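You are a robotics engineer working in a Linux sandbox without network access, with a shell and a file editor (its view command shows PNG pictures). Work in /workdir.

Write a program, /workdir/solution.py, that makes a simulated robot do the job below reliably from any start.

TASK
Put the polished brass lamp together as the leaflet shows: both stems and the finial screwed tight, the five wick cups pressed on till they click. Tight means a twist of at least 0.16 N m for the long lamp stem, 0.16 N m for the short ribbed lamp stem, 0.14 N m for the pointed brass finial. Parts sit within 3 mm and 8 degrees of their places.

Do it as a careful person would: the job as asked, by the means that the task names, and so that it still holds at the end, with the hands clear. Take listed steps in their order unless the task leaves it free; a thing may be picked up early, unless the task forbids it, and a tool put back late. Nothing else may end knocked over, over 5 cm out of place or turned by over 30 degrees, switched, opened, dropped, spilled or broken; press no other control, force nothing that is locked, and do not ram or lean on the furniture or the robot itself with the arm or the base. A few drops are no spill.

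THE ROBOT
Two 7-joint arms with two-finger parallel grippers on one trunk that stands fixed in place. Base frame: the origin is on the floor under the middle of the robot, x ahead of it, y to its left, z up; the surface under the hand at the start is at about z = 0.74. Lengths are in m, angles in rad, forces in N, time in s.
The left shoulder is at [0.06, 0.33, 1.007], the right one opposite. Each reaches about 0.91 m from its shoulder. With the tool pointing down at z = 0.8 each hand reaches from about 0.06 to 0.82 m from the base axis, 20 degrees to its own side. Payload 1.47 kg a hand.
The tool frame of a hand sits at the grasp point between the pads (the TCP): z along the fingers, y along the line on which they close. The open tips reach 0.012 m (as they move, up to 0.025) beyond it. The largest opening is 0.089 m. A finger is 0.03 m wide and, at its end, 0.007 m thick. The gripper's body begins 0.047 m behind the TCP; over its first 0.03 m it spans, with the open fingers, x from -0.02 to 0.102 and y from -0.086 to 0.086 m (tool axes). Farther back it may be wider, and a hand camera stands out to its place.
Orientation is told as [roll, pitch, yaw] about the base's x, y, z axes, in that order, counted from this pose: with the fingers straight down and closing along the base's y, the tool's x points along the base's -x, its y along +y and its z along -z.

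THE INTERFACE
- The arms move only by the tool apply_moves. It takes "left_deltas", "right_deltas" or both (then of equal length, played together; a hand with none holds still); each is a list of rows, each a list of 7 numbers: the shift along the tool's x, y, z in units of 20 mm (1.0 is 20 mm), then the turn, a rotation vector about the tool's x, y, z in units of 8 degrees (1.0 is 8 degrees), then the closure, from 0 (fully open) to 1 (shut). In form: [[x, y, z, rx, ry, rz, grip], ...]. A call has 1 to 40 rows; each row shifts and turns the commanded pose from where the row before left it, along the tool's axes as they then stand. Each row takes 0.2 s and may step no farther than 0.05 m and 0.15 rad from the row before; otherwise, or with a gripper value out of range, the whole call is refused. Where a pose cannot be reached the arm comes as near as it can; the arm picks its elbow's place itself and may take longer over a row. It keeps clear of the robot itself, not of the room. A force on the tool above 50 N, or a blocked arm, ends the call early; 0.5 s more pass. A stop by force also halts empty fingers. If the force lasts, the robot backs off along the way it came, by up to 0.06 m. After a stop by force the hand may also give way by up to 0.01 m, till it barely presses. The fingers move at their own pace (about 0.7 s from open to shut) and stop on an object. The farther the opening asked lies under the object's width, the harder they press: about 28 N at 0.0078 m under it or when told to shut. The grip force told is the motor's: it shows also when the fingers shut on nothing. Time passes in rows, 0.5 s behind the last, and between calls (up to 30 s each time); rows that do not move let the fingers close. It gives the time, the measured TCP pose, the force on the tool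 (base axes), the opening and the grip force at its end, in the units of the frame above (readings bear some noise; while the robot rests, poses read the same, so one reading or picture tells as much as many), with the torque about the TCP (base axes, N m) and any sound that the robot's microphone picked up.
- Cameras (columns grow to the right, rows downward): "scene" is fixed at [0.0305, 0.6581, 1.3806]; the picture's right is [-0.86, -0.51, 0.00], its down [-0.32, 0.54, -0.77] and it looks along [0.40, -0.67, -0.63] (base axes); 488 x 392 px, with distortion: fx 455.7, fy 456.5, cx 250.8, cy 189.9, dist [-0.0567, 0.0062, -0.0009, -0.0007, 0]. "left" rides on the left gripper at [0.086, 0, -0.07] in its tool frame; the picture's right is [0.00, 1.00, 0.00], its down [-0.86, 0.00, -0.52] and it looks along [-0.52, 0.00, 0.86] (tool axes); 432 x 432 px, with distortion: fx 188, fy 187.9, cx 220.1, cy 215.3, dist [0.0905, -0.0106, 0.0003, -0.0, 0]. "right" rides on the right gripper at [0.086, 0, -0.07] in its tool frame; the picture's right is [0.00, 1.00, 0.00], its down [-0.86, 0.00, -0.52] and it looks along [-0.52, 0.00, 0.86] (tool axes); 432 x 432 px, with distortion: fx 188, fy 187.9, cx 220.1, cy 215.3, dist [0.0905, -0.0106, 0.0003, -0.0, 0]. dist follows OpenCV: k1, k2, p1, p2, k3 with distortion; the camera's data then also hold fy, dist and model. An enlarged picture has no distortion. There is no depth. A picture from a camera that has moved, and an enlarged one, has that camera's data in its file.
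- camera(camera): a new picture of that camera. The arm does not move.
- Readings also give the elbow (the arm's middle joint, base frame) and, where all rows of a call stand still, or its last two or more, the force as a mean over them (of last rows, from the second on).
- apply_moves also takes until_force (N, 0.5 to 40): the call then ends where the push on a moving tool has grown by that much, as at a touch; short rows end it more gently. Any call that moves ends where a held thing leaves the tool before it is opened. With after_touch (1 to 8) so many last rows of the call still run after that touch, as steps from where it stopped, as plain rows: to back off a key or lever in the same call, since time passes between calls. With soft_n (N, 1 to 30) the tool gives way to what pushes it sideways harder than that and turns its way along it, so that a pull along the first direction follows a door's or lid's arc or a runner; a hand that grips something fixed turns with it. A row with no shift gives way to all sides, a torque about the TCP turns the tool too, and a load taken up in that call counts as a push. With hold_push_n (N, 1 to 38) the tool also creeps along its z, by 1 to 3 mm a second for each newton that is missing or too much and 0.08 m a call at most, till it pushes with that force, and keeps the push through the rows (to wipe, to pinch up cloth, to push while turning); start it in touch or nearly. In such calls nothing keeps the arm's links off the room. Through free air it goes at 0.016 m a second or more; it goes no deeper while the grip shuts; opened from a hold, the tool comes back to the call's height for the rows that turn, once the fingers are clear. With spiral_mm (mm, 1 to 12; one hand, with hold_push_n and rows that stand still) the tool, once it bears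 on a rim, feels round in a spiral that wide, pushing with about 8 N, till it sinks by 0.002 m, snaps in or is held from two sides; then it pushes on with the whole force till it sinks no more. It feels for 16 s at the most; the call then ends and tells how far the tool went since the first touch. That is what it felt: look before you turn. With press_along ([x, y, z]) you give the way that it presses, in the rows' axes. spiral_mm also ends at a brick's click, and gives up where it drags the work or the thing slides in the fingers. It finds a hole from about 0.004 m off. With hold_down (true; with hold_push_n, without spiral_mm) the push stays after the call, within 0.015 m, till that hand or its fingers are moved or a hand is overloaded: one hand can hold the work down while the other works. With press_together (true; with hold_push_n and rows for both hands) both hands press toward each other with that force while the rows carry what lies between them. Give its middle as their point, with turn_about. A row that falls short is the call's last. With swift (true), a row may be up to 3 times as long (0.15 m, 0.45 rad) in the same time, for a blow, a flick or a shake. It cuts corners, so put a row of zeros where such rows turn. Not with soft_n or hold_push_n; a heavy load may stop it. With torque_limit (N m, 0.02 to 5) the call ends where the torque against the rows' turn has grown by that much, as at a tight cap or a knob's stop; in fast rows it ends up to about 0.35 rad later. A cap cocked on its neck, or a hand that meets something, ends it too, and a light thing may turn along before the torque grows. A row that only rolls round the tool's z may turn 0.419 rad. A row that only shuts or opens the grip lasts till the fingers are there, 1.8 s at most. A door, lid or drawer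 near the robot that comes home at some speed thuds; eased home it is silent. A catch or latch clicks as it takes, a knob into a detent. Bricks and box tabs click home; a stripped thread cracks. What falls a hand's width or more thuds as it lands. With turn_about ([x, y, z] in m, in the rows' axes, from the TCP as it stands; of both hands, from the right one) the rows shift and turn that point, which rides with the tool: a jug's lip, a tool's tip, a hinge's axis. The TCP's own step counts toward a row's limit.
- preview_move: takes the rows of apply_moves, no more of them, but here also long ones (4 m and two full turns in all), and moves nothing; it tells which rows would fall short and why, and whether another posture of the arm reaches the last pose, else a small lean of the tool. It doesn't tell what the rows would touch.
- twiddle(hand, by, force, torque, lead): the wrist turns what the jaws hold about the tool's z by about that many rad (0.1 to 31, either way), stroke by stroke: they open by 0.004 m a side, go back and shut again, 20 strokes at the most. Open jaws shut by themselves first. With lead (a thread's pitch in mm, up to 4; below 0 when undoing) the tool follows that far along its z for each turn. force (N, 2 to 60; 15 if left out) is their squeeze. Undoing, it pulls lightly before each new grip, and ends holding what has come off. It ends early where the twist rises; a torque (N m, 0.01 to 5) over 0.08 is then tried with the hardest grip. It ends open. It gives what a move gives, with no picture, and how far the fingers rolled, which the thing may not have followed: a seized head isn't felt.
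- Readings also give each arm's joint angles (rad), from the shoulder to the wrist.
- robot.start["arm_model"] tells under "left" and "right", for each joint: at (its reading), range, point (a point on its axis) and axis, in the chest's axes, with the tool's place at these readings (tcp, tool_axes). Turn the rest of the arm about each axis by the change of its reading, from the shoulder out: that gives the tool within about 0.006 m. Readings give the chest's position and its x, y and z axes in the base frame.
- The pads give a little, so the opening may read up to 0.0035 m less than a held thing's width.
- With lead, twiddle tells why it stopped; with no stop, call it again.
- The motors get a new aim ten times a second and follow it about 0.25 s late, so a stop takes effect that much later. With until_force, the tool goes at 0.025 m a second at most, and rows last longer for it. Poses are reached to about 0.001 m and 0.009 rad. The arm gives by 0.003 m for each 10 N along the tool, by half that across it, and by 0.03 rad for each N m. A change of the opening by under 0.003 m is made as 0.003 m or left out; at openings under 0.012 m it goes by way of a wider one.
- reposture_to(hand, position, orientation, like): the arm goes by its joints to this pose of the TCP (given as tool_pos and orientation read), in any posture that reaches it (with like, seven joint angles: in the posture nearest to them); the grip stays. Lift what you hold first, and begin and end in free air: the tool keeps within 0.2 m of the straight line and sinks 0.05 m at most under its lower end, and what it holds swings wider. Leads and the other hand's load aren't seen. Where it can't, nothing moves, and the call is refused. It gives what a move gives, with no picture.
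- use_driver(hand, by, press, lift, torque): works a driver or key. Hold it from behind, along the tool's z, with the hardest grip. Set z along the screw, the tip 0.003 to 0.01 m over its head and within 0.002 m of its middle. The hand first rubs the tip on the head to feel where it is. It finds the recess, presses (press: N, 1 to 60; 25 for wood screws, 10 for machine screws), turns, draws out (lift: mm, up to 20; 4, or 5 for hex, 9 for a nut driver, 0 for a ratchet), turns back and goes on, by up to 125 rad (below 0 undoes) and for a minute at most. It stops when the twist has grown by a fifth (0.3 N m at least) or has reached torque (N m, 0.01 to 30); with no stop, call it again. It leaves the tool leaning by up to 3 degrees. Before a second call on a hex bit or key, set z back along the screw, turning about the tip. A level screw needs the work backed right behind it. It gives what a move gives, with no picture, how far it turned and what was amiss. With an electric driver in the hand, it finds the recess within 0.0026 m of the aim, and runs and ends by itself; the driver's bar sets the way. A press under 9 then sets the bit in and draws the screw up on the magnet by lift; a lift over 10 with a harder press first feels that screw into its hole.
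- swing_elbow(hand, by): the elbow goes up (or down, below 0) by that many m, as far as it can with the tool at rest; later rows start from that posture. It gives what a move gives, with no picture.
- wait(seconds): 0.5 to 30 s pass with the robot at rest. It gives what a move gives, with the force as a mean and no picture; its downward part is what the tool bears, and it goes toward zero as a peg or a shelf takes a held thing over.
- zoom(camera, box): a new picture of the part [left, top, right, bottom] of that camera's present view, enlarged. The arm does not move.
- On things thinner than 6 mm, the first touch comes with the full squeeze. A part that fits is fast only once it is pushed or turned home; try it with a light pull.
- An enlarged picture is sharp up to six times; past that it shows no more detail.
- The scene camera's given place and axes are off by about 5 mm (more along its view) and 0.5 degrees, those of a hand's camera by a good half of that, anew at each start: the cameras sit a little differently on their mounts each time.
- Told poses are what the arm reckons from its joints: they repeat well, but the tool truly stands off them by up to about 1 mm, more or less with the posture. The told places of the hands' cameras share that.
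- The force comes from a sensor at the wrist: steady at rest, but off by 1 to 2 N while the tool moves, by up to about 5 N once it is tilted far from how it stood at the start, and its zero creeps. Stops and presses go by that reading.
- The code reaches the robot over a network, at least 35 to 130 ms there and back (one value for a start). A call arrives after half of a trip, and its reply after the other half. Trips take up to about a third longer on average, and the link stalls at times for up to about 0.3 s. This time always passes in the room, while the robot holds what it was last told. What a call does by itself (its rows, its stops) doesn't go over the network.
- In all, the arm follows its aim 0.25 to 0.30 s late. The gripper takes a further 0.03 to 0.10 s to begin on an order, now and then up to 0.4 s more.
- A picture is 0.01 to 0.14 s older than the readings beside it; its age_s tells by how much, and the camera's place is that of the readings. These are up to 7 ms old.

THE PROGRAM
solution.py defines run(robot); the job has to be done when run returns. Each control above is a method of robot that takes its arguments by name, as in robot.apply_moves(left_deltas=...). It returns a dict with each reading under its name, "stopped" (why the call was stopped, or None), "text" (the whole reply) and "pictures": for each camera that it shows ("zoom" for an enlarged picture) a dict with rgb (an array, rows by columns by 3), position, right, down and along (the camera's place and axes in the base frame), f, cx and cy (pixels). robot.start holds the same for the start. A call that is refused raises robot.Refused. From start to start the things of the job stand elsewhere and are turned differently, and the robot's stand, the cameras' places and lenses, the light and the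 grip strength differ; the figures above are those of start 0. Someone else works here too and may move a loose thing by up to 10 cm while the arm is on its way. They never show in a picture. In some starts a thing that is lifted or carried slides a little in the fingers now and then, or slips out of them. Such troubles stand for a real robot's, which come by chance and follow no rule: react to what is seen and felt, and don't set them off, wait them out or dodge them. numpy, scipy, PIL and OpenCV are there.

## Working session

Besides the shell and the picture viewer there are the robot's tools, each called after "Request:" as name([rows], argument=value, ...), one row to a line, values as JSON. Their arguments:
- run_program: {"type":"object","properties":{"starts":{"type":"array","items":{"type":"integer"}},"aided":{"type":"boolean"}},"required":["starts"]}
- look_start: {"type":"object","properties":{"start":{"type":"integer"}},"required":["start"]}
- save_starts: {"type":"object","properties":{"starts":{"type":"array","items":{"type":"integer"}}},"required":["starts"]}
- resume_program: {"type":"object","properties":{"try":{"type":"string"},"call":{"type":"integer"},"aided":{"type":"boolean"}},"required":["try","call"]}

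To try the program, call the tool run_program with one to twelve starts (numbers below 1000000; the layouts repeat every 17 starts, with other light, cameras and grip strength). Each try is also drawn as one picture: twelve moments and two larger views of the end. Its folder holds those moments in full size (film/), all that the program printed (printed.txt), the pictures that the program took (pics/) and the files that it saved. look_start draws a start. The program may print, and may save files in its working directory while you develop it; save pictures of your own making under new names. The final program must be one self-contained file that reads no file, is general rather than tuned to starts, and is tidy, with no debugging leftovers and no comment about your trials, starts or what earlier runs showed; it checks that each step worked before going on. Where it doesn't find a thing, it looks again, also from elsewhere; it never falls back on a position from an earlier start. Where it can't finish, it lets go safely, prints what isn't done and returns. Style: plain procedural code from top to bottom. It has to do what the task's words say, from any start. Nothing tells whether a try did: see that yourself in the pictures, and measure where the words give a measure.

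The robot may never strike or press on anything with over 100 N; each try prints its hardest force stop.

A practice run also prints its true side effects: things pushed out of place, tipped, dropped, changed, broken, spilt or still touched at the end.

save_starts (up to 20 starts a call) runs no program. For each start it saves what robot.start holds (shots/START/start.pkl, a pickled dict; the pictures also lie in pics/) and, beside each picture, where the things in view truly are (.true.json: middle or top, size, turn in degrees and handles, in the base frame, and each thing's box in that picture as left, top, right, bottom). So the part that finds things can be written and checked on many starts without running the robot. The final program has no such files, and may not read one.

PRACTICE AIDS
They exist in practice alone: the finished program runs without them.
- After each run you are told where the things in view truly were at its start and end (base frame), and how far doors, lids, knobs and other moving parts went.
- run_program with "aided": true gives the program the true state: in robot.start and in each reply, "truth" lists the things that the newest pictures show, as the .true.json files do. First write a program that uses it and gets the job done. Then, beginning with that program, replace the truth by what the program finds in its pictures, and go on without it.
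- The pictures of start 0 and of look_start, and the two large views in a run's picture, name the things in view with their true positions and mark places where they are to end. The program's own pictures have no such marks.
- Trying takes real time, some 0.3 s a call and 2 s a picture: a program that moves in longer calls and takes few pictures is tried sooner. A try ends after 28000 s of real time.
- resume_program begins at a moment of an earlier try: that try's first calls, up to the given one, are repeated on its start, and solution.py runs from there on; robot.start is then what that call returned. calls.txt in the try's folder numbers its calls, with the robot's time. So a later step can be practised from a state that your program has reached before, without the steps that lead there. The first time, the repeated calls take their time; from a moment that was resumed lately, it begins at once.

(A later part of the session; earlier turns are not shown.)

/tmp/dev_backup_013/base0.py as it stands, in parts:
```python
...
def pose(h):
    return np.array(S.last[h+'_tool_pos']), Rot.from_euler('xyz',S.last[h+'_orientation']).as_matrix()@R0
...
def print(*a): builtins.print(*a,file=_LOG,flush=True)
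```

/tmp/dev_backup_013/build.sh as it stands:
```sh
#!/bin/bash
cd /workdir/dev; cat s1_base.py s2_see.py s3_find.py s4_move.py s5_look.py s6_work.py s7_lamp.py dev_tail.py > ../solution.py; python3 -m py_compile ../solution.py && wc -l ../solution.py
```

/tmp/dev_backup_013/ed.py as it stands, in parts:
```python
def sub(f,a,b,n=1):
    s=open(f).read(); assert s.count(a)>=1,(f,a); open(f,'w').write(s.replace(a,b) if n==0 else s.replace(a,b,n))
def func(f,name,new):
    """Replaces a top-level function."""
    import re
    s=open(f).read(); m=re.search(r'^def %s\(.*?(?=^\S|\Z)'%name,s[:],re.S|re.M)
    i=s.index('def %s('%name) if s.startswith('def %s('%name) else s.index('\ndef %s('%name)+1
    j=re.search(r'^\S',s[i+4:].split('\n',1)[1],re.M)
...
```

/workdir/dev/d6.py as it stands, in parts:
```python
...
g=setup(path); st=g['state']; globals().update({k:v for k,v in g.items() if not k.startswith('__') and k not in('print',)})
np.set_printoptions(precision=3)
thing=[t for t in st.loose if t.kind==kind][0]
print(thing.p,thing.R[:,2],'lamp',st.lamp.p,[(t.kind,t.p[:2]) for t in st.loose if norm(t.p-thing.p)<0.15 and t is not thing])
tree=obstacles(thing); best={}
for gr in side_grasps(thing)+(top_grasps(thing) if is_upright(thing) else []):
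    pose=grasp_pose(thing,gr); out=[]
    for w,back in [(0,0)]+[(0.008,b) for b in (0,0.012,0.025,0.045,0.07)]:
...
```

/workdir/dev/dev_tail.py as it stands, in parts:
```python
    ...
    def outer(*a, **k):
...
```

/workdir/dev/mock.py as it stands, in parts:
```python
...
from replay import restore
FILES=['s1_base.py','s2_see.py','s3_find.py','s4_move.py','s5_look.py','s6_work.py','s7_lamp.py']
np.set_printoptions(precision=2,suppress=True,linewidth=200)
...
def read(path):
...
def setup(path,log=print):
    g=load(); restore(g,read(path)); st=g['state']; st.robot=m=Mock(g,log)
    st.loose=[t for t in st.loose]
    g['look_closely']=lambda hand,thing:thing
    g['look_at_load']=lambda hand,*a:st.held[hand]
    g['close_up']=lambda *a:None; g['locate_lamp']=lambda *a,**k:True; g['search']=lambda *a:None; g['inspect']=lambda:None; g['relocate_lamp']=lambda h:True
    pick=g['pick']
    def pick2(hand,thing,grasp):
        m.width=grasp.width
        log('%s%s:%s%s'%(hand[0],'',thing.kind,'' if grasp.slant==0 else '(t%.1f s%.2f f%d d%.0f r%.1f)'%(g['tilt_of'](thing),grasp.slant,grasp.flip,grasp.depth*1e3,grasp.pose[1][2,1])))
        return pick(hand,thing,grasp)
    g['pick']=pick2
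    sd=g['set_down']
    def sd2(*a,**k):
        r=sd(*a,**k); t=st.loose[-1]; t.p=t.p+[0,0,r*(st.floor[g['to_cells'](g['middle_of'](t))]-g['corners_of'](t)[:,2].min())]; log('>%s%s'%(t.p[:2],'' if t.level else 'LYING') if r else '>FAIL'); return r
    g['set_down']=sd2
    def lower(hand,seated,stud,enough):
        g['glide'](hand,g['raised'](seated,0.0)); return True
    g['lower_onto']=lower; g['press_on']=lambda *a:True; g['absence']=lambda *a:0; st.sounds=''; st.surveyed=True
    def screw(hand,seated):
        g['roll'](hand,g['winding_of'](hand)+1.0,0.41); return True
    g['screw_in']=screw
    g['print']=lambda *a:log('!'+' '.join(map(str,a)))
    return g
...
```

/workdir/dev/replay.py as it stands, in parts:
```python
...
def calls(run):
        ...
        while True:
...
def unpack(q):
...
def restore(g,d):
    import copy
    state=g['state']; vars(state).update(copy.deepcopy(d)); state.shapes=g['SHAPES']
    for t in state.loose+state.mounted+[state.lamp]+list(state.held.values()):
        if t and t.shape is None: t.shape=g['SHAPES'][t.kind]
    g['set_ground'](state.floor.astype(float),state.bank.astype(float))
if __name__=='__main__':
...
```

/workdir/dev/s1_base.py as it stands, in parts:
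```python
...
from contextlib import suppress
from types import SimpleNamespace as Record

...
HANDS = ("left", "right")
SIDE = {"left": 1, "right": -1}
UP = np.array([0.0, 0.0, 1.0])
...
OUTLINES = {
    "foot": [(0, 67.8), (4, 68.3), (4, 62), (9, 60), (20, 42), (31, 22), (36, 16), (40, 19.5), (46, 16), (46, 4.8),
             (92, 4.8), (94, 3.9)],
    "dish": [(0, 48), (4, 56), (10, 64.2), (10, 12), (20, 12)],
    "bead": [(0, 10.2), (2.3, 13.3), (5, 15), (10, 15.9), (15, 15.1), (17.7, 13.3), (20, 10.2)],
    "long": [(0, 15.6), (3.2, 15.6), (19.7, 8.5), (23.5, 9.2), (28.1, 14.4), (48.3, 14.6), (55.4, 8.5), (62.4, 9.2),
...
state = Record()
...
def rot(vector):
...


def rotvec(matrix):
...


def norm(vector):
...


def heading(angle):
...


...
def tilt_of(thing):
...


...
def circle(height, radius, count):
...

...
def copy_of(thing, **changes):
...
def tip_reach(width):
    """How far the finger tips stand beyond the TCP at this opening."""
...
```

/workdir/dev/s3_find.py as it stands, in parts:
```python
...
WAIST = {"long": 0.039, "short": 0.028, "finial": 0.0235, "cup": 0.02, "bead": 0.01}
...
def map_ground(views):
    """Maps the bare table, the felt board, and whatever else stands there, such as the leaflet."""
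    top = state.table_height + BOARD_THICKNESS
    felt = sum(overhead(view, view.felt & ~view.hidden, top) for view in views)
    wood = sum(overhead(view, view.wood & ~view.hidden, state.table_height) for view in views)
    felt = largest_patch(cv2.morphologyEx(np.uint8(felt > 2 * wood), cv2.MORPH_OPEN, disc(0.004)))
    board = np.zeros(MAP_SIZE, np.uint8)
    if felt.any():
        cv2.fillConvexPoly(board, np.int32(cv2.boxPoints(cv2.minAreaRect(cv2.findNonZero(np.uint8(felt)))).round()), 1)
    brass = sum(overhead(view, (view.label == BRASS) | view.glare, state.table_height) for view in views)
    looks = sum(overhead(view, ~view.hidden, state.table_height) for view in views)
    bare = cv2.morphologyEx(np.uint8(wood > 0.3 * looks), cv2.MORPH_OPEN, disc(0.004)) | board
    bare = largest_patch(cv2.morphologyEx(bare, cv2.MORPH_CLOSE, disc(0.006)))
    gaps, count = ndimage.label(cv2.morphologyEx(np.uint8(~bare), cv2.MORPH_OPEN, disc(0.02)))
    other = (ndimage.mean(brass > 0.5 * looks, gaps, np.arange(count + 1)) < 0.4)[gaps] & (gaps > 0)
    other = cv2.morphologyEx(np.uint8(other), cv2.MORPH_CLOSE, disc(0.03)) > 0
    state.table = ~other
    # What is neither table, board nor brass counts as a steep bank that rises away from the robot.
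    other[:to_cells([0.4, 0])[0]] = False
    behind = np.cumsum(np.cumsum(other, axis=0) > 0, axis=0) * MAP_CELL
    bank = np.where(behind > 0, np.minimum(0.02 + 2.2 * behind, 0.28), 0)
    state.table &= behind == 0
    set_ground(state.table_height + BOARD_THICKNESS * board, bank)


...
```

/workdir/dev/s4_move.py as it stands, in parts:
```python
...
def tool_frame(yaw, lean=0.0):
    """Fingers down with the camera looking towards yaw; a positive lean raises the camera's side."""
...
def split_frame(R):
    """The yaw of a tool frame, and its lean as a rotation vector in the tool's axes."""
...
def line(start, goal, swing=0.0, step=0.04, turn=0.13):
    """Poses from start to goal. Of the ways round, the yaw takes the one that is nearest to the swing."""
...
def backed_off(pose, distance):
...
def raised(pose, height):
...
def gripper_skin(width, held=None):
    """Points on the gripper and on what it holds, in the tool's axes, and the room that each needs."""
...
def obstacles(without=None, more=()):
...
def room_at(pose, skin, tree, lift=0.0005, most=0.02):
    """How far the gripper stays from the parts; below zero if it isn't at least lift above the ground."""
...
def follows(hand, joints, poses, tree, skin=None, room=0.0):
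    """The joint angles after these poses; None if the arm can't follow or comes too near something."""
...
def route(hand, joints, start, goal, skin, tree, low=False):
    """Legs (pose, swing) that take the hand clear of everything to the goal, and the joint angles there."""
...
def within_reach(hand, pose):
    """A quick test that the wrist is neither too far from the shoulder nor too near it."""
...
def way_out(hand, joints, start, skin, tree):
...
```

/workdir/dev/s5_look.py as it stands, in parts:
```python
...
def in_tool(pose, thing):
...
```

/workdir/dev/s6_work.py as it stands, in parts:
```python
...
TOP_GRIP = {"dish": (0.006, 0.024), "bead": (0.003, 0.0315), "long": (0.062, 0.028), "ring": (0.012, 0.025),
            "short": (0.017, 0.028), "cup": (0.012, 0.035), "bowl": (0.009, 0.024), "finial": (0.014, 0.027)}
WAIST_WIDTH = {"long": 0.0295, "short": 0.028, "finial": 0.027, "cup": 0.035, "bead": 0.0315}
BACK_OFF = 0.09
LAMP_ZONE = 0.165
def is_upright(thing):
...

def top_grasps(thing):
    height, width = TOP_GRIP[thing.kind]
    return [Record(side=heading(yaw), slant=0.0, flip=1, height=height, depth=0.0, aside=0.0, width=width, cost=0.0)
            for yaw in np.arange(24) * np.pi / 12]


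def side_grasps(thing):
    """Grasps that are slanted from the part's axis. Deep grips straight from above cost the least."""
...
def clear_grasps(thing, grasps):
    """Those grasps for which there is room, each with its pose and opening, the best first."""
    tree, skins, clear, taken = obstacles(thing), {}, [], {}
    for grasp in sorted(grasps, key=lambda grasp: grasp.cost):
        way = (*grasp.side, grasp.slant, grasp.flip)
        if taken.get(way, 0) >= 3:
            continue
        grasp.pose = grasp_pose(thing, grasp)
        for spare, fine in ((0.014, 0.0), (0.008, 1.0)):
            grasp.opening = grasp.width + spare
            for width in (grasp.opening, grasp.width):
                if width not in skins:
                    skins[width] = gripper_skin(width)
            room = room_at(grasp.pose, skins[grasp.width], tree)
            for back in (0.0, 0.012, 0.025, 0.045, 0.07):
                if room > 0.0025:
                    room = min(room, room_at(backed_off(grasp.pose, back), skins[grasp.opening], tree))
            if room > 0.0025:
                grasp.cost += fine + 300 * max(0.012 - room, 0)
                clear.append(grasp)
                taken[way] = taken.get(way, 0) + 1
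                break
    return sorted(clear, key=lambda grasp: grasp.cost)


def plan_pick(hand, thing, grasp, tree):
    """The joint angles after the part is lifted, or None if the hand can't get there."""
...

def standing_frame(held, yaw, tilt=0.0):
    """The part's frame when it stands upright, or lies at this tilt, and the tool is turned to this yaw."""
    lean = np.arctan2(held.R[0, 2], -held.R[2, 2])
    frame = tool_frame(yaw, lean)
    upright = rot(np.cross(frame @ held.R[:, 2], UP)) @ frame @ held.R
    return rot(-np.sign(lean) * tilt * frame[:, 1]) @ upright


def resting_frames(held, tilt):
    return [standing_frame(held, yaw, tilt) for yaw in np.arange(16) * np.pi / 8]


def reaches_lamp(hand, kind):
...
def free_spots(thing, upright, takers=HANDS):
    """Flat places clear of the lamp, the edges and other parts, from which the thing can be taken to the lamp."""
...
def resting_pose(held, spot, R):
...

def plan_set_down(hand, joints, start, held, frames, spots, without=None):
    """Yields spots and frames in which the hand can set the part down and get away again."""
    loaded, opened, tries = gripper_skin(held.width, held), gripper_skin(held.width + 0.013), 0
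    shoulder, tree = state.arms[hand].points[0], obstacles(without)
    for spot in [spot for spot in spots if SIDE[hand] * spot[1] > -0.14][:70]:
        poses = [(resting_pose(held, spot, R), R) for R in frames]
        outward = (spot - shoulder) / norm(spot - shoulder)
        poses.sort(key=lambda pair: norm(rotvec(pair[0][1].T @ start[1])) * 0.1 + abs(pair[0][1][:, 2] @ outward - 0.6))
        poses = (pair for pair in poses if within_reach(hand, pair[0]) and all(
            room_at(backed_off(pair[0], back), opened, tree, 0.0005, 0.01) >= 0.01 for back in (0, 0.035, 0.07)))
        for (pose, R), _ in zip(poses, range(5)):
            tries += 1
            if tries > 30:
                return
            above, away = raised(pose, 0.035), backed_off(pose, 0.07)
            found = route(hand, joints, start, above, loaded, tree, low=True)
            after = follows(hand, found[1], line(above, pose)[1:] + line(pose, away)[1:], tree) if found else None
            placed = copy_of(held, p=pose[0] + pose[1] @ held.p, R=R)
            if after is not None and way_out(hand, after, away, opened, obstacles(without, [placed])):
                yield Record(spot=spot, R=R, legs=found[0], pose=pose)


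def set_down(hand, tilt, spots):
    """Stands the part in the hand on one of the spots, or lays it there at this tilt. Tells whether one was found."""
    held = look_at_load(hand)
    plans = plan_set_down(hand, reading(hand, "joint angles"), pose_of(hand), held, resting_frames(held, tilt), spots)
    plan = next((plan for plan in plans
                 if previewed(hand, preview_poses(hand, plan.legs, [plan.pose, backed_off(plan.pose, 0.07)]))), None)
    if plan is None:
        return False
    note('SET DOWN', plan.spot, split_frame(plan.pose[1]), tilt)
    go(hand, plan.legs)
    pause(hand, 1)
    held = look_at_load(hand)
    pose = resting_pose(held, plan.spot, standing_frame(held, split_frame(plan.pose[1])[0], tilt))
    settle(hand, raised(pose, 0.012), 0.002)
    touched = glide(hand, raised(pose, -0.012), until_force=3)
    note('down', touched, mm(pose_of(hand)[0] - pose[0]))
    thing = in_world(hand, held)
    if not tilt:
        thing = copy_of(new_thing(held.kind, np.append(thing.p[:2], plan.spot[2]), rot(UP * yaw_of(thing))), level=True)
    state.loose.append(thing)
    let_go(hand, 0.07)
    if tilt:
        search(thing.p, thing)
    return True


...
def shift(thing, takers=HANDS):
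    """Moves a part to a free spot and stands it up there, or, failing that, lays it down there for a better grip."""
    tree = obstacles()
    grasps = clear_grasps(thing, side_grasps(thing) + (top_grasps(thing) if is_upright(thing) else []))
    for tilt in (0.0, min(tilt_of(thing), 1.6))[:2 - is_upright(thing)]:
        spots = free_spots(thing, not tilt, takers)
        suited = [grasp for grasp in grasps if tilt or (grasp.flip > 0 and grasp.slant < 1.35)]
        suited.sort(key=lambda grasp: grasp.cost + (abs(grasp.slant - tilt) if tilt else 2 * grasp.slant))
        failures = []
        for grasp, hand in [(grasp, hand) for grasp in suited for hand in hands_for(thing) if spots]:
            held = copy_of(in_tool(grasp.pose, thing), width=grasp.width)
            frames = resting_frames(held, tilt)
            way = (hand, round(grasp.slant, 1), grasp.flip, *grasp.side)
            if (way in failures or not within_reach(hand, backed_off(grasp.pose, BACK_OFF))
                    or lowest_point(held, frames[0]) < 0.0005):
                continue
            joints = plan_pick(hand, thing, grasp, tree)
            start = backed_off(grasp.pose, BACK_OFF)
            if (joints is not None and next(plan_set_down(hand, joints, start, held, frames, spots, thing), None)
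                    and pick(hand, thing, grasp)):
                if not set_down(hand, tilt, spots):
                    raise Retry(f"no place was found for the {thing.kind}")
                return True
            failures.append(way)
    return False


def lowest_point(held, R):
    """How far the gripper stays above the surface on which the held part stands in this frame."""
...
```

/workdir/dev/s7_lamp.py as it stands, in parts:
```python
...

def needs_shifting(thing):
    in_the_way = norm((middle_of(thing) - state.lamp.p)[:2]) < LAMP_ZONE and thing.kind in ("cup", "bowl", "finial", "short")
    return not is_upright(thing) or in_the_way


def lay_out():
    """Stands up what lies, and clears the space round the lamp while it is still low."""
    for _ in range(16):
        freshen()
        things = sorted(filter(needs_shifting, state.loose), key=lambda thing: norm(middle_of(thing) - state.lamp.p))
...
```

View /tmp/m.png

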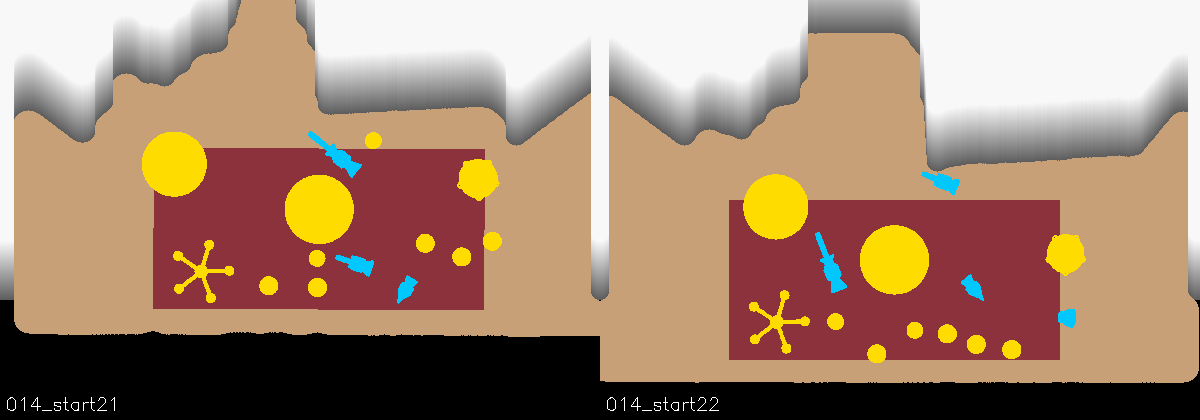

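```bash
cd /workdir/dev; cat > e31.py <<'E'
from ed import *
func('s6_work.py','standing_frame','''
def resting_frame(held, yaw, tilt=0.0):
    """The part's frame when it stands upright, or lies at this tilt, and the tool is turned to this yaw."""
    R = tool_frame(yaw) @ held.R
    normal = np.cross(UP, R[:, 2])
    return rot(normal / max(norm(normal), 1e-9) * (tilt - np.arctan2(norm(normal), R[2, 2]))) @ R
''')
sub('s6_work.py','standing_frame','resting_frame',0); sub('s7_lamp.py','standing_frame','resting_frame',0)
func('s6_work.py','grasp_pose','''
def new_grasp(side, height, width, slant=0.0, flip=1, depth=0.0, aside=0.0, cost=0.0, endwise=False):
    """The fingers close to this width at this height of the part's axis, and their tips reach depth beyond it.

    The tool is slanted from the axis towards the side, with its camera towards the part's top or, flipped,
    away from it. Endwise, the fingers close along the axis instead of across it.
    """
    return Record(side=side, height=height, width=width, slant=slant, flip=flip, depth=depth, aside=aside, cost=cost,
                  endwise=endwise)


def grasp_pose(thing, grasp):
    axis = thing.R[:, 2]
    side = grasp.side - (grasp.side @ axis) * axis
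    side /= norm(side)
    z = -axis * np.cos(grasp.slant) - side * np.sin(grasp.slant)
    x = (axis * np.sin(grasp.slant) - side * np.cos(grasp.slant)) * grasp.flip
    if grasp.endwise:
        x = np.cross(z, x)
    contact = thing.p + grasp.height * axis
    return contact - grasp.aside * x - (tip_reach(grasp.width) - grasp.depth) * z, np.column_stack([x, np.cross(z, x), z])
''')
func('s6_work.py','top_grasps','''
def top_grasps(thing):
    return [new_grasp(heading(yaw), *TOP_GRIP[thing.kind]) for yaw in np.arange(24) * np.pi / 12]
''')
func('s6_work.py','side_grasps','''
def waist_grasps(kind, side, slant, flip=1, cost=0.0):
    """Deep grips in the middle of the pads cost the least."""
    return [new_grasp(side, WAIST[kind], WAIST_WIDTH[kind], slant, flip, depth, aside,
                      cost + (0.012 - depth) * 250 + abs(aside) * 60 + (depth < 0.006))
            for depth in (0.012, 0.01, 0.0085, 0.007, 0.005, 0.0035) for aside in (0.0, 0.003, 0.006, -0.004)]


def all_grasps(thing):
    """Every way to take a part up in order to move it."""
    kind, tilt = thing.kind, tilt_of(thing)
    around = [heading(yaw) for yaw in np.arange(12) * np.pi / 6]
    if is_upright(thing) and kind in WAIST:
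        return top_grasps(thing) + [grasp for side in around for slant in (0.2, 0.4, 0.6, 0.8)
                                    for grasp in waist_grasps(kind, side, slant)]
    if is_upright(thing):
        height, width = TOP_GRIP[kind]
        return top_grasps(thing) + [new_grasp(side, height + 0.013 * slant, width, slant, cost=3 * slant)
                                    for side in around for slant in (0.2, 0.35)]
    if kind not in WAIST:
        return []
    if tilt > 2.6:
        return [new_grasp(side, 0.001, OUTLINES[kind][0][1] / 500, np.pi - 0.6, 1, 0.004, 0.004) for side in around]
    leans = [(lean, 1) for lean in (0.6, 0.52, 0.44, 0.35, 0.26, 0.13, 0.0, -0.3, -0.6)]
    leans += [(lean, -1) for lean in (0.0, -0.3, 0.3, 0.6, 0.9)]
    grasps, length = [], OUTLINES[kind][-1][0] / 1000
    for roll in (0.0, 0.2, -0.2, 0.4, -0.4, 0.6, -0.6):
        side = rot(thing.R[:, 2] * roll) @ UP
        for lean, flip in leans:
            grasps += waist_grasps(kind, side, tilt - lean, flip, 4 * abs(roll))
            if kind == "long":
                grasps.append(new_grasp(side, 0.088, 0.0098, tilt - lean, flip, 0.004, cost=9 + abs(roll)))
        if kind in ("short", "finial") and abs(tilt - np.pi / 2) < 0.2:
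            grasps += [new_grasp(side, length / 2, length, np.pi / 2, flip, depth, cost=6 + abs(roll), endwise=True)
                       for flip in (1, -1) for depth in (0.008, 0.005)]
    return grasps
''')
sub('s6_work.py','side_grasps(thing) + (top_grasps(thing) if is_upright(thing) else [])','all_grasps(thing)')
sub('s6_work.py','''        way = (*grasp.side, grasp.slant, grasp.flip)
        if taken''','''        way = (*grasp.side, grasp.slant, grasp.flip, grasp.height)
        if taken''')
sub('s6_work.py','''way = (hand, round(grasp.slant, 1), grasp.flip, *grasp.side)''','''way = (hand, *grasp.side, round(grasp.slant, 1), grasp.flip, grasp.height)''')
sub('d6.py',"side_grasps(thing)+(top_grasps(thing) if is_upright(thing) else [])","all_grasps(thing)")
sub('d6.py',"thing=[t for t in st.loose if t.kind==kind][0]","thing=[t for t in st.loose if t.kind==kind.rstrip('01234')][int(kind[-1]) if kind[-1].isdigit() else 0]")
sub('mock.py',"d%.0f r%.1f)'%(","d%.0f r%.1f%s)'%("); sub('mock.py',"grasp.pose[1][2,1])))","grasp.pose[1][2,1],' END'*grasp.endwise+' STUD'*(grasp.height>0.08))))")
sub('mock.py',"""    g['print']=lambda *a:log('!'+' '.join(map(str,a)))""","""    g['print']=lambda *a:log('!'+' '.join(map(str,a[1:])))
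    pers=g['persist']; g['persist']=lambda action,attempts=3:pers(action,attempts)""")
E
python3 e31.py; ./build.sh; python3 d6.py 014_start21 bead1 lay_out 0 70 | grep -v "\[0, 0\]$" | head -20;  python3 mock.py $(for d in ../runs/014_start2[1239]; do ls $d/snap_*_lay_out.gz | head -1; done) 2>&1 | cut -c1-700
```

```text
1962 ../solution.py
[ 0.718 -0.148  0.739] [ 0. -0.  1.] lamp [ 0.58  -0.039  0.751] [('long', array([ 0.656, -0.114]))]
(0.4, 1, np.float64(-0.0), 3.1) 0.0018 [0.002 0.013] 0.0035 -0.004 [0, 1] [1, 1]
(0.6, 1, np.float64(-0.0), 3.1) 0.0002 [0.001 0.004] 0.0035 -0.004 [1, 1] [1, 1]
(0.2, 1, np.float64(-0.0), 3.1) -0.0032 [-0.003  0.018] 0.0035 0.0 [0, 1] [0, 1]
(0.8, 1, np.float64(-0.0), 3.1) -0.0045 [-0.002 -0.002] 0.0035 -0.004 [1, 1] [1, 1]
(0.2, 1, np.float64(-0.0), -1.0) -0.0077 [-0.007  0.028] 0.0035 -0.004 [0, 1] [0, 1]
(0.2, 1, np.float64(0.0), 1.6) -0.0083 [-0.008  0.017] 0.0035 -0.004 [0, 1] [0, 1]
(0.2, 1, np.float64(-0.0), -2.6) -0.0083 [-0.008  0.017] 0.0035 -0.004 [0, 1] [0, 1]
(0.2, 1, np.float64(0.0), 2.1) -0.0083 [-0.008  0.029] 0.0035 -0.004 [0, 1] [0, 1]
(0.2, 1, np.float64(-0.0), -2.1) -0.0083 [-0.008  0.02 ] 0.0035 -0.004 [0, 1] [0, 1]
(0.2, 1, np.float64(-0.0), -1.6) -0.0083 [-0.008  0.018] 0.0035 -0.004 [0, 1] [0, 1]
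(0.2, 1, np.float64(-0.0), 2.6) -0.0083 [-0.008  0.033] 0.0035 -0.004 [0, 1] [0, 1]
(0.0, 1, np.float64(0.0), 0.3) -0.0097 [-0.009  0.019] 0.0 0.0 [0, 1] [0, 1]
(0.0, 1, np.float64(0.0), 0.5) -0.0097 [-0.009  0.019] 0.0 0.0 [0, 1] [0, 1]
(0.0, 1, np.float64(0.0), 0.8) -0.0097 [-0.009  0.016] 0.0 0.0 [0, 1] [0, 1]
(0.0, 1, np.float64(0.0), 1.0) -0.0097 [-0.009  0.017] 0.0 0.0 [0, 1] [0, 1]
(0.0, 1, np.float64(-0.0), -2.1) -0.0097 [-0.009  0.017] 0.0 0.0 [0, 1] [0, 1]
(0.0, 1, np.float64(0.0), 1.3) -0.0097 [-0.009  0.016] 0.0 0.0 [0, 1] [0, 1]
(0.0, 1, np.float64(-0.0), -1.8) -0.0097 [-0.009  0.016] 0.0 0.0 [0, 1] [0, 1]
(0.0, 1, np.float64(0.0), 1.6) -0.0097 [-0.009  0.018] 0.0 0.0 [0, 1] [0, 1]
014_start21 cpu 15 robot 262: ~l l:long(t1.6 s1.24 f1 d7 r0.2) >[0.67 0.12] r:short(t1.6 s1.10 f1 d10 r-0.0) ~l >[ 0.41 -0.12] ~r r:cup >[ 0.6  -0.22] r:finial(t1.6 s1.14 f1 d8 r-0.0) >[ 0.46 -0.2 ] l:dish r:bead l:long l:ring !no grip on the bead was found !no grip on the bead was found !no grip on the bead was found !STUCK no grip on the bead was found
014_start22 cpu 11 robot 252: l:long(t1.6 s1.24 f1 d12 r0.0) >[0.46 0.28] r:finial(t1.6 s1.14 f1 d8 r0.0) ~l >[ 0.46 -0.17] r:cup(t1.2 s0.65 f1 d10 r-0.0) >[ 0.38 -0.27] ~r l:dish r:bead l:long l:ring l:bead ~l !no grip on the short was found !no grip on the short was found !no grip on the short was found !STUCK no grip on the short was found
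014_start23 cpu 21 robot 597: l:short(t1.6 s1.19 f1 d10 r-0.0) >[ 0.29 -0.08] l:cup >[ 0.48 -0.12] ~l l:long(t1.6 s1.24 f1 d12 r-0.0) >[0.6  0.26] r:finial(t2.0 s2.34 f1 d7 r0.0) ~l >[ 0.49 -0.29]LYING r:cup(t1.1 s0.51 f1 d12 r-0.0) >[ 0.41 -0.17] r:finial(t1.6 s1.16 f1 d8 r-0.0) >[ 0.5  -0.27] l:dish ~r l:bead l:long l:ring(t0.0 s0.20 f1 d0 r0.0) >[0.36 0.36] l:ring r:bead r:short ~r r:cup r:cup ~r r:cup ~r r:cup ~r r:cup r:bowl r:finial
014_start29 cpu 32 robot 809: ~l r:cup >[ 0.41 -0.22] l:long(t1.6 s1.00 f1 d12 r0.0) >[0.46 0.14] ~l r:short(t1.6 s1.03 f1 d10 r0.0) >[0.67 0.07] r:finial(t1.6 s1.60 f-1 d12 r-0.0) >[ 0.55 -0.49]LYING r:finial(t1.6 s1.60 f1 d12 r-0.0) >[ 0.55 -0.49]LYING r:finial(t1.6 s1.60 f1 d12 r0.0) >[ 0.55 -0.49]LYING r:finial(t1.6 s1.60 f1 d12 r-0.0) >[ 0.55 -0.49]LYING r:finial(t1.6 s1.60 f1 d12 r-0.0) >[ 0.55 -0.49]LYING r:finial(t1.6 s1.60 f1 d12 r0.0) >[ 0.55 -0.49]LYING r:finial(t1.6 s1.60 f1 d12 r0.0) >[ 0.55 -0.49]LYING r:finial(t1.6 s1.60 f1 d12 r-0.0) >[ 0.55 -0.49]LYING r:finial(t1.6 s1.60 f1 d12 r0.0) >[ 0.55 -0.49]LYING r:finial(t1.6 s1.60 f1 d12 r0.0) >[ 0.55 -0.49]LYING r:finial(t1.6 s1.6
```

```bash
cd /workdir/dev; cat > d7.py <<'E'
"""d7.py run kind tag index: why shift fails."""
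from mock import *
import sys,glob,collections
run,kind=sys.argv[1],sys.argv[2]
path=run if run.endswith(('gz','pkl')) else sorted(glob.glob(f'/workdir/runs/{run}/snap_*_{sys.argv[3]}.gz'))[int(sys.argv[4])]
g=setup(path); st=g['state']; globals().update({k:v for k,v in g.items() if not k.startswith('__') and k not in('print',)})
np.set_printoptions(precision=3)
thing=[t for t in st.loose if t.kind==kind.rstrip('01234')][int(kind[-1]) if kind[-1].isdigit() else 0]
print(thing.p,thing.R[:,2],'lamp',st.lamp.p,[reaches_lamp(h,thing.kind) for h in HANDS])
tree=obstacles(); t0=time.time(); grasps=clear_grasps(thing,all_grasps(thing)); print(len(grasps),'clear',time.time()-t0)
for tilt in (0.0, min(tilt_of(thing), 1.6))[:2 - is_upright(thing)]:
    spots=free_spots(thing,not tilt); print('tilt',tilt,len(spots),'spots',spots[:3]); seen=set(); n=0
    for gr in [x for x in grasps if tilt or (x.flip>0 and x.slant<1.35)]:
        for hand in HANDS:
            held=copy_of(in_tool(gr.pose,thing),width=gr.width); frames=resting_frames(held,tilt); way=(hand,*gr.side,round(gr.slant,1),gr.flip,gr.height)
            if way in seen: continue
            why='reach' if not within_reach(hand,backed_off(gr.pose,BACK_OFF)) or not within_reach(hand,gr.pose) else 'low' if lowest_point(held,frames[0])<0.0005 else None
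            if not why:
                seen.add(way); j=plan_pick(hand,thing,gr,tree)
                why='pick' if j is None else 'ok' if next(plan_set_down(hand,j,backed_off(gr.pose,BACK_OFF),held,frames,spots,thing),None) else 'down'
            if why!='reach' and n<14: n+=1; print(' ',hand,'s%.2f f%d d%.4f a%.3f h%.3f c%.1f roll %.2f yaw %.2f'%(gr.slant,gr.flip,gr.depth,gr.aside,gr.height,gr.cost,gr.pose[1][2,1],split_frame(gr.pose[1])[0]),gr.endwise,why)
E
python3 d7.py 014_start22 short lay_out 0;  python3 d7.py 014_start29 finial lay_out 0; python3 d7.py 014_start21 bead1 lay_out 0; grep finial ../runs/014_start29/dev.txt | grep PICK
```

```text
[ 0.624 -0.115  0.755] [ 0.378  0.924 -0.054] lamp [0.479 0.01  0.751] [np.True_, np.True_]
0 clear 0.3825836181640625
tilt 0.0 138 spots [array([ 0.552, -0.172,  0.752]), array([ 0.528, -0.172,  0.752]), array([ 0.552, -0.196,  0.752])]
tilt 1.6 91 spots [array([ 0.552, -0.196,  0.752]), array([ 0.528, -0.196,  0.752]), array([ 0.552, -0.22 ,  0.752])]
[ 0.585 -0.448  0.754] [ 0.875  0.482 -0.034] lamp [ 0.479 -0.04   0.751] [np.True_, np.True_]
52 clear 0.5757241249084473
tilt 0.0 130 spots [array([ 0.576, -0.46 ,  0.739]), array([ 0.576, -0.484,  0.739]), array([ 0.552, -0.484,  0.739])]
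tilt 1.6 92 spots [array([ 0.576, -0.484,  0.739]), array([ 0.576, -0.46 ,  0.739]), array([ 0.552, -0.484,  0.739])]
  right s1.60 f-1 d0.0120 a0.000 h0.024 c0.0 roll -0.00 yaw 0.50 False ok
  right s1.90 f-1 d0.0100 a0.003 h0.024 c0.7 roll 0.00 yaw 0.50 False low
  right s1.90 f1 d0.0100 a-0.004 h0.024 c0.7 roll 0.00 yaw -2.64 False ok
  right s1.30 f-1 d0.0100 a-0.004 h0.024 c0.7 roll 0.00 yaw 0.50 False ok
  right s1.90 f-1 d0.0100 a0.006 h0.024 c0.9 roll 0.00 yaw 0.50 False ok
  right s2.20 f1 d0.0085 a-0.004 h0.024 c1.1 roll -0.00 yaw -2.64 False low
  right s2.20 f1 d0.0070 a-0.004 h0.024 c1.5 roll -0.00 yaw -2.64 False ok
  right s1.60 f-1 d0.0085 a0.000 h0.024 c1.7 roll 0.20 yaw 0.50 False ok
  right s1.60 f-1 d0.0085 a0.000 h0.024 c1.7 roll -0.20 yaw 0.51 False ok
  right s1.90 f-1 d0.0070 a0.006 h0.024 c2.4 roll 0.20 yaw 0.47 False pick
  right s1.60 f1 d0.0070 a0.006 h0.024 c2.4 roll 0.20 yaw -2.63 False ok
  right s1.90 f-1 d0.0070 a0.006 h0.024 c2.4 roll -0.20 yaw 0.54 False ok
  right s1.90 f1 d0.0050 a0.000 h0.024 c3.5 roll -0.20 yaw -2.67 False pick
  right s1.90 f1 d0.0050 a0.000 h0.024 c3.5 roll 0.20 yaw -2.60 False ok
[ 0.718 -0.148  0.739] [ 0. -0.  1.] lamp [ 0.58  -0.039  0.751] [np.True_, np.True_]
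5 clear 0.2371377944946289
tilt 0.0 115 spots [array([ 0.672, -0.196,  0.751]), array([ 0.672, -0.22 ,  0.751]), array([ 0.648, -0.22 ,  0.751])]
  right s0.40 f1 d0.0050 a-0.004 h0.010 c3.2 roll -0.00 yaw 3.14 False ok
  left s0.60 f1 d0.0035 a-0.004 h0.010 c6.8 roll -0.00 yaw 3.14 False ok
  right s0.60 f1 d0.0035 a-0.004 h0.010 c6.8 roll -0.00 yaw 3.14 False ok
284/264 PICK right finial [0.609 -0.435 0.753] t 1.6 s 1.6 -1 d 0.012 0
312/289 PICK right finial [0.577 -0.484 0.752] t 1.6 s 1.6 1 d 0.012 0
342/316 PICK right finial [0.577 -0.484 0.752] t 1.6 s 1.6 1 d 0.012 0
365/340 PICK right finial [0.576 -0.484 0.752] t 1.6 s 1.6 1 d 0.012 0
388/366 PICK right finial [0.576 -0.484 0.753] t 1.6 s 1.6 1 d 0.012 0
410/389 PICK right finial [0.577 -0.484 0.753] t 1.6 s 1.6 1 d 0.012 0
433/415 PICK right finial [0.577 -0.484 0.753] t 1.6 s 1.6 1 d 0.012 0
456/440 PICK right finial [0.576 -0.484 0.753] t 1.6 s 1.6 1 d 0.012 0
480/466 PICK right finial [0.576 -0.484 0.755] t 1.6 s 1.6 1 d 0.012 0
505/494 PICK right finial [0.576 -0.484 0.754] t 1.59 s 1.59 1 d 0.012 0
529/520 PICK right finial [0.576 -0.484 0.753] t 1.6 s 1.6 1 d 0.012 0
553/547 PICK right finial [0.576 -0.484 0.753] t 1.59 s 1.59 1 d 0.012 0
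576/572 PICK right finial [0.576 -0.484 0.753] t 1.59 s 1.59 1 d 0.012 0
1417/1249 PICK right finial [0.576 -0.484 0.753] t 1.58 s 1.58 1 d 0.012 0
1446/1276 PICK right finial [0.552 -0.484 0.753] t 1.58 s 1.15 1 d 0.009 0.006
1494/1310 PICK right finial [0.504 -0.46 0.767] t 0
```

```bash
cd /workdir/dev; python3 - <<'E'
from replay import *
np.set_printoptions(precision=4,suppress=True)
best=[]
for i,(n,k,q) in enumerate(calls('014_start22')):
    if i==0:
        for t in q['truth']:
            if 'lamp' not in t['name'] and 'cup' not in t['name'] and 'bead' not in t['name'] or 'short' in t['name'] or 'leaf' in t['name']: print({a:b for a,b in t.items() if a not in('box',)})
    if n=='zoom' and i>0:
        p=q['pictures']['zoom']; d=np.array([0.638,-0.08,0.755])-p['position']; z=d@p['along']; u=p['cx']+p['f']*(d@p['right'])/z; v=p['cy']+p['f']*(d@p['down'])/z
        if 90<u<340 and 90<v<340 and z>0: best.append((round(p['f']/z),i,np.round(p['position'],2)))
    if i>520: break
print(sorted(best,key=lambda b:-b[0])[:12])
E
```

```text
{'name': 'wide drip dish', 'centre': [0.586, 0.247, 0.762], 'size': [0.127, 0.127, 0.02], 'yaw': -13.0, 'tilt': 0, 'foot_top_z': [0.752, 0.772]}
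{'name': 'five-lipped oil bowl', 'centre': [0.492, -0.332, 0.759], 'size': [0.079, 0.079, 0.022], 'yaw': 127.0, 'tilt': 18, 'foot_top_z': [0.732, 0.787]}
{'name': 'short ribbed lamp stem', 'centre': [0.638, -0.08, 0.754], 'size': [0.032, 0.032, 0.074], 'yaw': -28.0, 'tilt': 94, 'foot_top_z': [0.729, 0.778]}
{'name': 'pointed brass finial', 'centre': [0.42, -0.15, 0.765], 'size': [0.027, 0.027, 0.056], 'yaw': 36.0, 'tilt': 90, 'foot_top_z': [0.752, 0.779]}
{'name': 'red felt board', 'centre': [0.439, 0.01, 0.746], 'size': [0.66, 0.32, 0.012], 'yaw': -90.0, 'tilt': 0, 'foot_top_z': [0.74, 0.752]}
{'name': 'brass lamp leaflet', 'centre': [0.77, -0.259, 0.873], 'size': [0.42, 0.193, 0.265], 'yaw': -87.0, 'tilt': 0, 'foot_top_z': [0.74, 1.005]}
[(2079, 115, array([ 0.41, -0.23,  0.99])), (1754, 500, array([ 0.57, -0.21,  1.05])), (1754, 508, array([ 0.57, -0.21,  1.05])), (1502, 32, array([0.46, 0.1 , 1.12])), (1425, 86, array([ 0.46, -0.1 ,  1.12])), (1328, 68, array([ 0.24, -0.27,  1.11]))]
```

```bash
cd /workdir/dev; python3 - <<'E'
from replay import *
ims=[]
for i,(n,k,q) in enumerate(calls('014_start22')):
    if i in(115,500,32):
        p=unpack(q)['pictures']['zoom']; im=np.ascontiguousarray(p['rgb'][...,::-1])
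        def pr(P):
            d=np.array(P)-p['position']; z=d@p['along']; return (int(p['cx']+p['f']*(d@p['right'])/z),int(p['cy']+p['f']*(d@p['down'])/z))
        a=np.radians(3); ex=np.array([np.cos(a),np.sin(a),0]); ey=np.array([-np.sin(a),np.cos(a),0]); c=np.array([0.77,-0.259,0.74])
        for s in(0.21,0.17,0.13): cv2.circle(im,pr(c-0.0965*ex+s*ey),2,(255,0,0),-1)
        ims.append(im)
    if i>500: break
cv2.imwrite('/tmp/m.png',np.hstack(ims))
E
```

```text
(no output)
```

View /tmp/m.png

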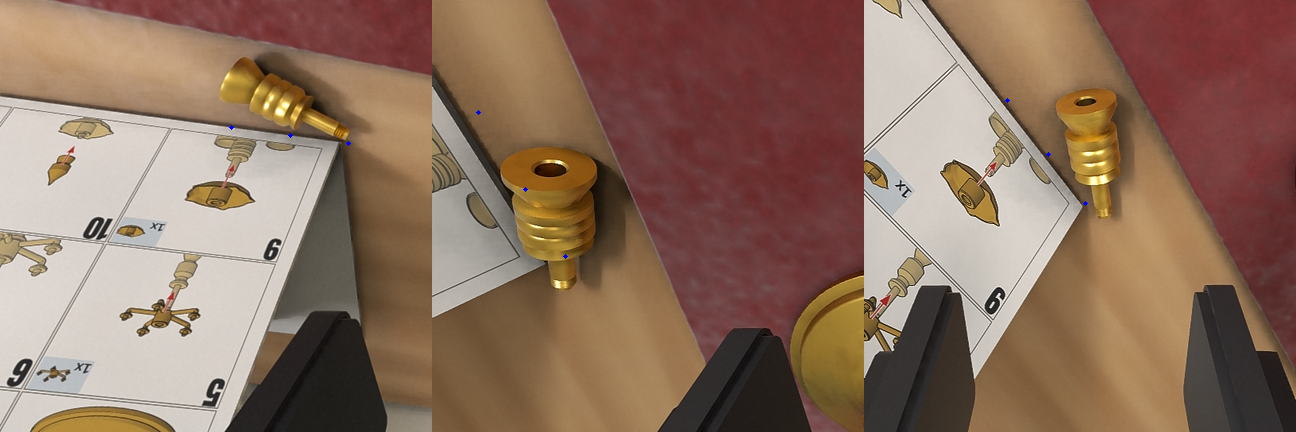

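```bash
cd /workdir/dev; python3 - <<'E'
from replay import *
np.set_printoptions(precision=4,suppress=True)
P={}
for i,(n,k,q) in enumerate(calls('014_start22')):
    if i in(115,32): P[i]=q['pictures']['zoom']
    if i>115: break
def tri(a):
    A=np.zeros((3,3)); b=np.zeros(3)
    for i,(u,v) in a.items():
        p=P[i]; d=np.array(p['along'])+(u-p['cx'])/p['f']*np.array(p['right'])+(v-p['cy'])/p['f']*np.array(p['down']); d/=np.linalg.norm(d)
        M=np.eye(3)-np.outer(d,d); A+=M; b+=M@p['position']
    return np.linalg.solve(A,b)
print(tri({32:(335,148),115:(1075-864,206)}),tri({32:(281,262),115:(990-864,322)}),tri({32:(345,141),115:(1086-864,205)}))
print(tri({115:(335,148),32:(1075-864,206)}),tri({115:(281,262),32:(990-864,322)}),tri({115:(345,141),32:(1086-864,205)}))
E
python3 - <<'E'
import sys; sys.path.insert(0,'/workdir/dev')
from mock import *
from replay import calls
import glob
for run in sorted(glob.glob('/workdir/runs/014_start*'))+sorted(glob.glob('/workdir/runs/013_start*'))[:3]:
    d=read(sorted(glob.glob(run+'/snap_*_lay_out.gz'))[0]); q=next(calls(run.split('/')[-1]))[2]
    t=[t for t in q['truth'] if 'leaflet' in t['name']][0]; a=np.radians(t['yaw']+90); ex=np.array([np.cos(a),np.sin(a)]); ey=np.array([-np.sin(a),np.cos(a)])
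    out=[]
    for s in(0.19,0.1,0,-0.1,-0.19):
        p=np.array(t['centre'][:2])-0.0965*ex+s*ey; j=int(round((p[1]+0.7)/0.002)); i=np.argmax(d['bank'][:,j]>0); out.append(round(i*2-p[0]*1e3))
    print(run[-2:],t['centre'],t['yaw'],out)
E
```

```text
[ 0.6599 -0.0663  0.7125] [ 0.6687 -0.0513  0.8095] [ 0.6581 -0.0627  0.7045]
[ 0.6031 -0.108   0.7891] [ 0.599  -0.088   0.8716] [ 0.603  -0.1071  0.7834]
21 [0.873, -0.244, 0.873] -87.0 [5, 5, 3, 4, -77]
22 [0.77, -0.259, 0.873] -87.0 [-6, 6, 2, 5, 4]
23 [0.734, -0.084, 0.873] -99.0 [4, 4, 3, 5, 3]Traceback (most recent call last):
  File "<stdin>", line 7, in <module>
IndexError: list index out of range
```

```bash
cd /workdir/dev; python3 - <<'E'
from replay import *
np.set_printoptions(precision=4,suppress=True)
P={}
for i,(n,k,q) in enumerate(calls('014_start22')):
    if i in(500,32): P[i]=q['pictures']['zoom']
    if i>500: break
def tri(a):
    A=np.zeros((3,3)); b=np.zeros(3)
    for i,(u,v) in a.items():
        p=P[i]; d=np.array(p['along'])+(u-p['cx'])/p['f']*np.array(p['right'])+(v-p['cy'])/p['f']*np.array(p['down']); d/=np.linalg.norm(d)
        M=np.eye(3)-np.outer(d,d); A+=M; b+=M@p['position']
    return np.linalg.solve(A,b)
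print(tri({32:(335,148),500:(1075-864,206)}),tri({32:(281,262),500:(990-864,322)}),tri({32:(345,141),500:(1086-864,205)}))
E
grep -n "def map_ground" -A3 s3_find.py; python3 d6.py 014_start22 short lay_out 0 5
```

```text
[ 0.6655 -0.0603  0.7478] [ 0.7107 -0.0631  0.827 ] [ 0.661  -0.0551  0.7431]
31:def map_ground(views):
32-    """Maps the bare table, the felt board, and whatever else stands there, such as the leaflet."""
33-    top = state.table_height + BOARD_THICKNESS
34-    felt = sum(overhead(view, view.felt & ~view.hidden, top) for view in views)
[ 0.624 -0.115  0.755] [ 0.378  0.924 -0.054] lamp [0.479 0.01  0.751] []
(2.22, 1, np.float64(0.6), 0) -0.0094 [-0.009  0.035] 0.0035 -0.004 [1, 1] [1, 1]
(1.92, -1, np.float64(-0.6), 0) -0.0115 [-0.011  0.029] 0.0035 -0.004 [1, 1] [1, 1]
(1.92, 1, np.float64(0.6), 0) -0.0119 [-0.011  0.03 ] 0.0035 0.006 [1, 1] [1, 1]
(2.22, 1, np.float64(0.4), 0) -0.0123 [-0.012  0.048] 0.0035 0.003 [1, 1] [1, 1]
(1.62, 1, np.float64(0.6), 0) -0.0126 [-0.012  0.022] 0.0035 0.006 [1, 1] [1, 1]
```

```bash
cd /workdir/dev; cat > e32.py <<'E'
from ed import *
sub('s3_find.py','np.minimum(0.02 + 2.2 * behind, 0.28)','np.minimum(0.004 + 1.8 * behind, 0.28)')
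sub('replay.py',"    g['set_ground'](state.floor.astype(float),state.bank.astype(float))","    b=np.minimum(0.004+1.8*np.cumsum(state.bank>0,0)*0.002,0.28)*(state.bank>0)\n    g['set_ground'](state.floor.astype(float),b)")
sub('s6_work.py','''def plan_set_down(''','''def can_be_stood_up(thing, tree):
    grasp = new_grasp(UP, WAIST[thing.kind], WAIST_WIDTH[thing.kind], tilt_of(thing) - 0.5, 1, 0.006, 0.003)
    poses = [backed_off(grasp_pose(thing, grasp), back) for back in (0, 0.045, BACK_OFF)]
    skin = gripper_skin(grasp.width + 0.03)
    return (any(all(within_reach(hand, pose) for pose in poses) for hand in HANDS)
            and all(room_at(pose, skin, tree) > 0.012 for pose in poses))


def placed_at(held, pose):
    return copy_of(held, p=pose[0] + pose[1] @ held.p, R=pose[1] @ held.R)


def plan_set_down(''')
func('s6_work.py','plan_set_down','''
def plan_set_down(hand, joints, start, held, tilt, spots, without=None):
    """Yields ways in which the hand can set the part down on one of the spots and get away again."""
    loaded, opened, tries = gripper_skin(held.width, held), gripper_skin(held.width + 0.013), 0
    shoulder, tree = state.arms[hand].points[0], obstacles(without)
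    frames = [resting_frame(held, yaw, tilt) for yaw in np.arange(16) * np.pi / 8]
    for spot in [spot for spot in spots if SIDE[hand] * spot[1] > -0.14][:70]:
        outward = (spot - shoulder) / norm(spot - shoulder)
        poses = sorted((resting_pose(held, spot, R) for R in frames),
                       key=lambda pose: 0.1 * norm(rotvec(pose[1].T @ start[1])) + abs(pose[1][:, 2] @ outward - 0.6))
        poses = (pose for pose in poses if within_reach(hand, pose)
                 and all(room_at(backed_off(pose, back), opened, tree, 0.0005, 0.01) >= 0.01 for back in (0, 0.035, 0.07))
                 and (not tilt or can_be_stood_up(placed_at(held, pose), tree)))
        for pose in islice(poses, 5):
            tries += 1
            if tries > 30:
                return
            above, away = raised(pose, 0.035), backed_off(pose, 0.07)
            found = route(hand, joints, start, above, loaded, tree, low=True)
            after = follows(hand, found[1], line(above, pose)[1:] + line(pose, away)[1:], tree) if found else None
            if after is not None and way_out(hand, after, away, opened, obstacles(without, [placed_at(held, pose)])):
                yield Record(spot=spot, legs=found[0], pose=pose)
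''')
func('s6_work.py','resting_frames','')
sub('s6_work.py','held, resting_frames(held, tilt), spots)','held, tilt, spots)')
sub('s6_work.py','''            frames = resting_frames(held, tilt)
''','')
sub('s6_work.py','lowest_point(held, frames[0])','lowest_point(held, resting_frame(held, 0.0, tilt))')
sub('s6_work.py','start, held, frames, spots, thing)','start, held, tilt, spots, thing)')
sub('s1_base.py','from types import','from itertools import islice\nfrom types import')
sub('s6_work.py','''        return top_grasps(thing) + [grasp for side in around for slant in (0.2, 0.4, 0.6, 0.8)''','''        return top_grasps(thing) + [grasp for side in around for slant in (0.1, 0.25, 0.4, 0.6, 0.8)''')
sub('s6_work.py','around = [heading(yaw) for yaw in np.arange(12) * np.pi / 6]','around = [heading(yaw) for yaw in np.arange(16) * np.pi / 8]')
func('s7_lamp.py','needs_shifting','''
def needs_shifting(thing):
    if not is_upright(thing):
        return True
    if thing.kind in ("cup", "bowl", "finial", "short") and norm((thing.p - state.lamp.p)[:2]) < LAMP_ZONE:
        return True
    return not any(within_reach(hand, grasp.pose) and within_reach(hand, backed_off(grasp.pose, BACK_OFF))
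                   for grasp in clear_grasps(thing, top_grasps(thing)) for hand in HANDS)
''')
sub('d7.py',"frames=resting_frames(held,tilt)","frames=[resting_frame(held,0.,tilt)]"); sub('d7.py',"held,frames,spots","held,tilt,spots")
E
python3 e32.py; ./build.sh; python3 d7.py 014_start22 short lay_out 0;  python3 mock.py $(for d in ../runs/014_start2[1239]; do ls $d/snap_*_lay_out.gz | head -1; done) 2>&1 | cut -c1-700
```

```text
1975 ../solution.py
[ 0.624 -0.115  0.755] [ 0.378  0.924 -0.054] lamp [0.479 0.01  0.751] [np.True_, np.True_]
0 clear 0.3906874656677246
tilt 0.0 138 spots [array([ 0.552, -0.172,  0.752]), array([ 0.528, -0.172,  0.752]), array([ 0.552, -0.196,  0.752])]
tilt 1.6 91 spots [array([ 0.552, -0.196,  0.752]), array([ 0.528, -0.196,  0.752]), array([ 0.552, -0.22 ,  0.752])]
014_start21 cpu 36 robot 572: ~l l:long(t1.6 s1.24 f1 d7 r0.2) >[0.67 0.12] r:short(t1.6 s1.10 f1 d10 r-0.0) ~l >[ 0.41 -0.12] ~r r:cup >[ 0.6  -0.22] r:bead(t0.0 s0.25 f1 d5 r-0.0) >[ 0.67 -0.2 ] r:finial(t1.6 s1.14 f1 d8 r-0.0) >[ 0.41 -0.22] r:cup(t0.0 s0.10 f1 d12 r-0.0) >[ 0.53 -0.41] l:dish r:bead l:long l:ring r:bead r:short r:cup l:cup ~r ~l r:cup r:cup r:cup r:bowl r:finial
014_start22 cpu 17 robot 252: l:long(t1.6 s1.24 f1 d12 r0.0) >[0.46 0.28] r:finial(t1.6 s1.14 f1 d8 r0.0) ~l >[ 0.46 -0.17] r:cup(t1.2 s0.65 f1 d10 r-0.0) >[ 0.38 -0.27] ~r l:dish r:bead l:long l:ring l:bead ~l !no grip on the short was found !no grip on the short was found !no grip on the short was found !STUCK no grip on the short was found
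014_start23 cpu 45 robot 590: l:short(t1.6 s1.19 f1 d10 r-0.0) >[ 0.29 -0.08] l:cup >[ 0.48 -0.12] ~l l:long(t1.6 s1.24 f1 d12 r-0.0) >[0.6  0.26] r:finial(t2.0 s2.04 f1 d8 r0.0) ~l >[ 0.49 -0.29]LYING r:ring(t0.0 s0.20 f1 d0 r-0.0) >[ 0.41 -0.39] r:cup(t1.1 s0.67 f1 d10 r0.0) >[ 0.41 -0.17] r:finial(t1.6 s1.16 f1 d8 r0.0) >[ 0.5 -0.2] l:dish ~r l:bead l:long r:ring r:bead r:short r:cup ~r r:cup r:cup r:cup r:cup r:bowl r:finial
014_start29 cpu 36 robot 575: ~l r:cup >[ 0.41 -0.22] l:long(t1.6 s1.00 f1 d12 r0.0) >[0.46 0.14] ~l r:short(t1.6 s1.03 f1 d10 r0.0) >[0.65 0.07] ~r r:cup(t0.0 s0.10 f1 d12 r-0.0) >[ 0.38 -0.34] r:finial(t1.6 s1.60 f-1 d12 r-0.0) >[ 0.6  -0.49]LYING r:finial(t1.6 s1.00 f1 d8 r-0.0) >[ 0.55 -0.34] l:dish ~r l:bead l:long ~l l:ring l:bead ~l l:short r:cup r:cup ~r r:cup r:cup r:cup r:bowl r:finial
```

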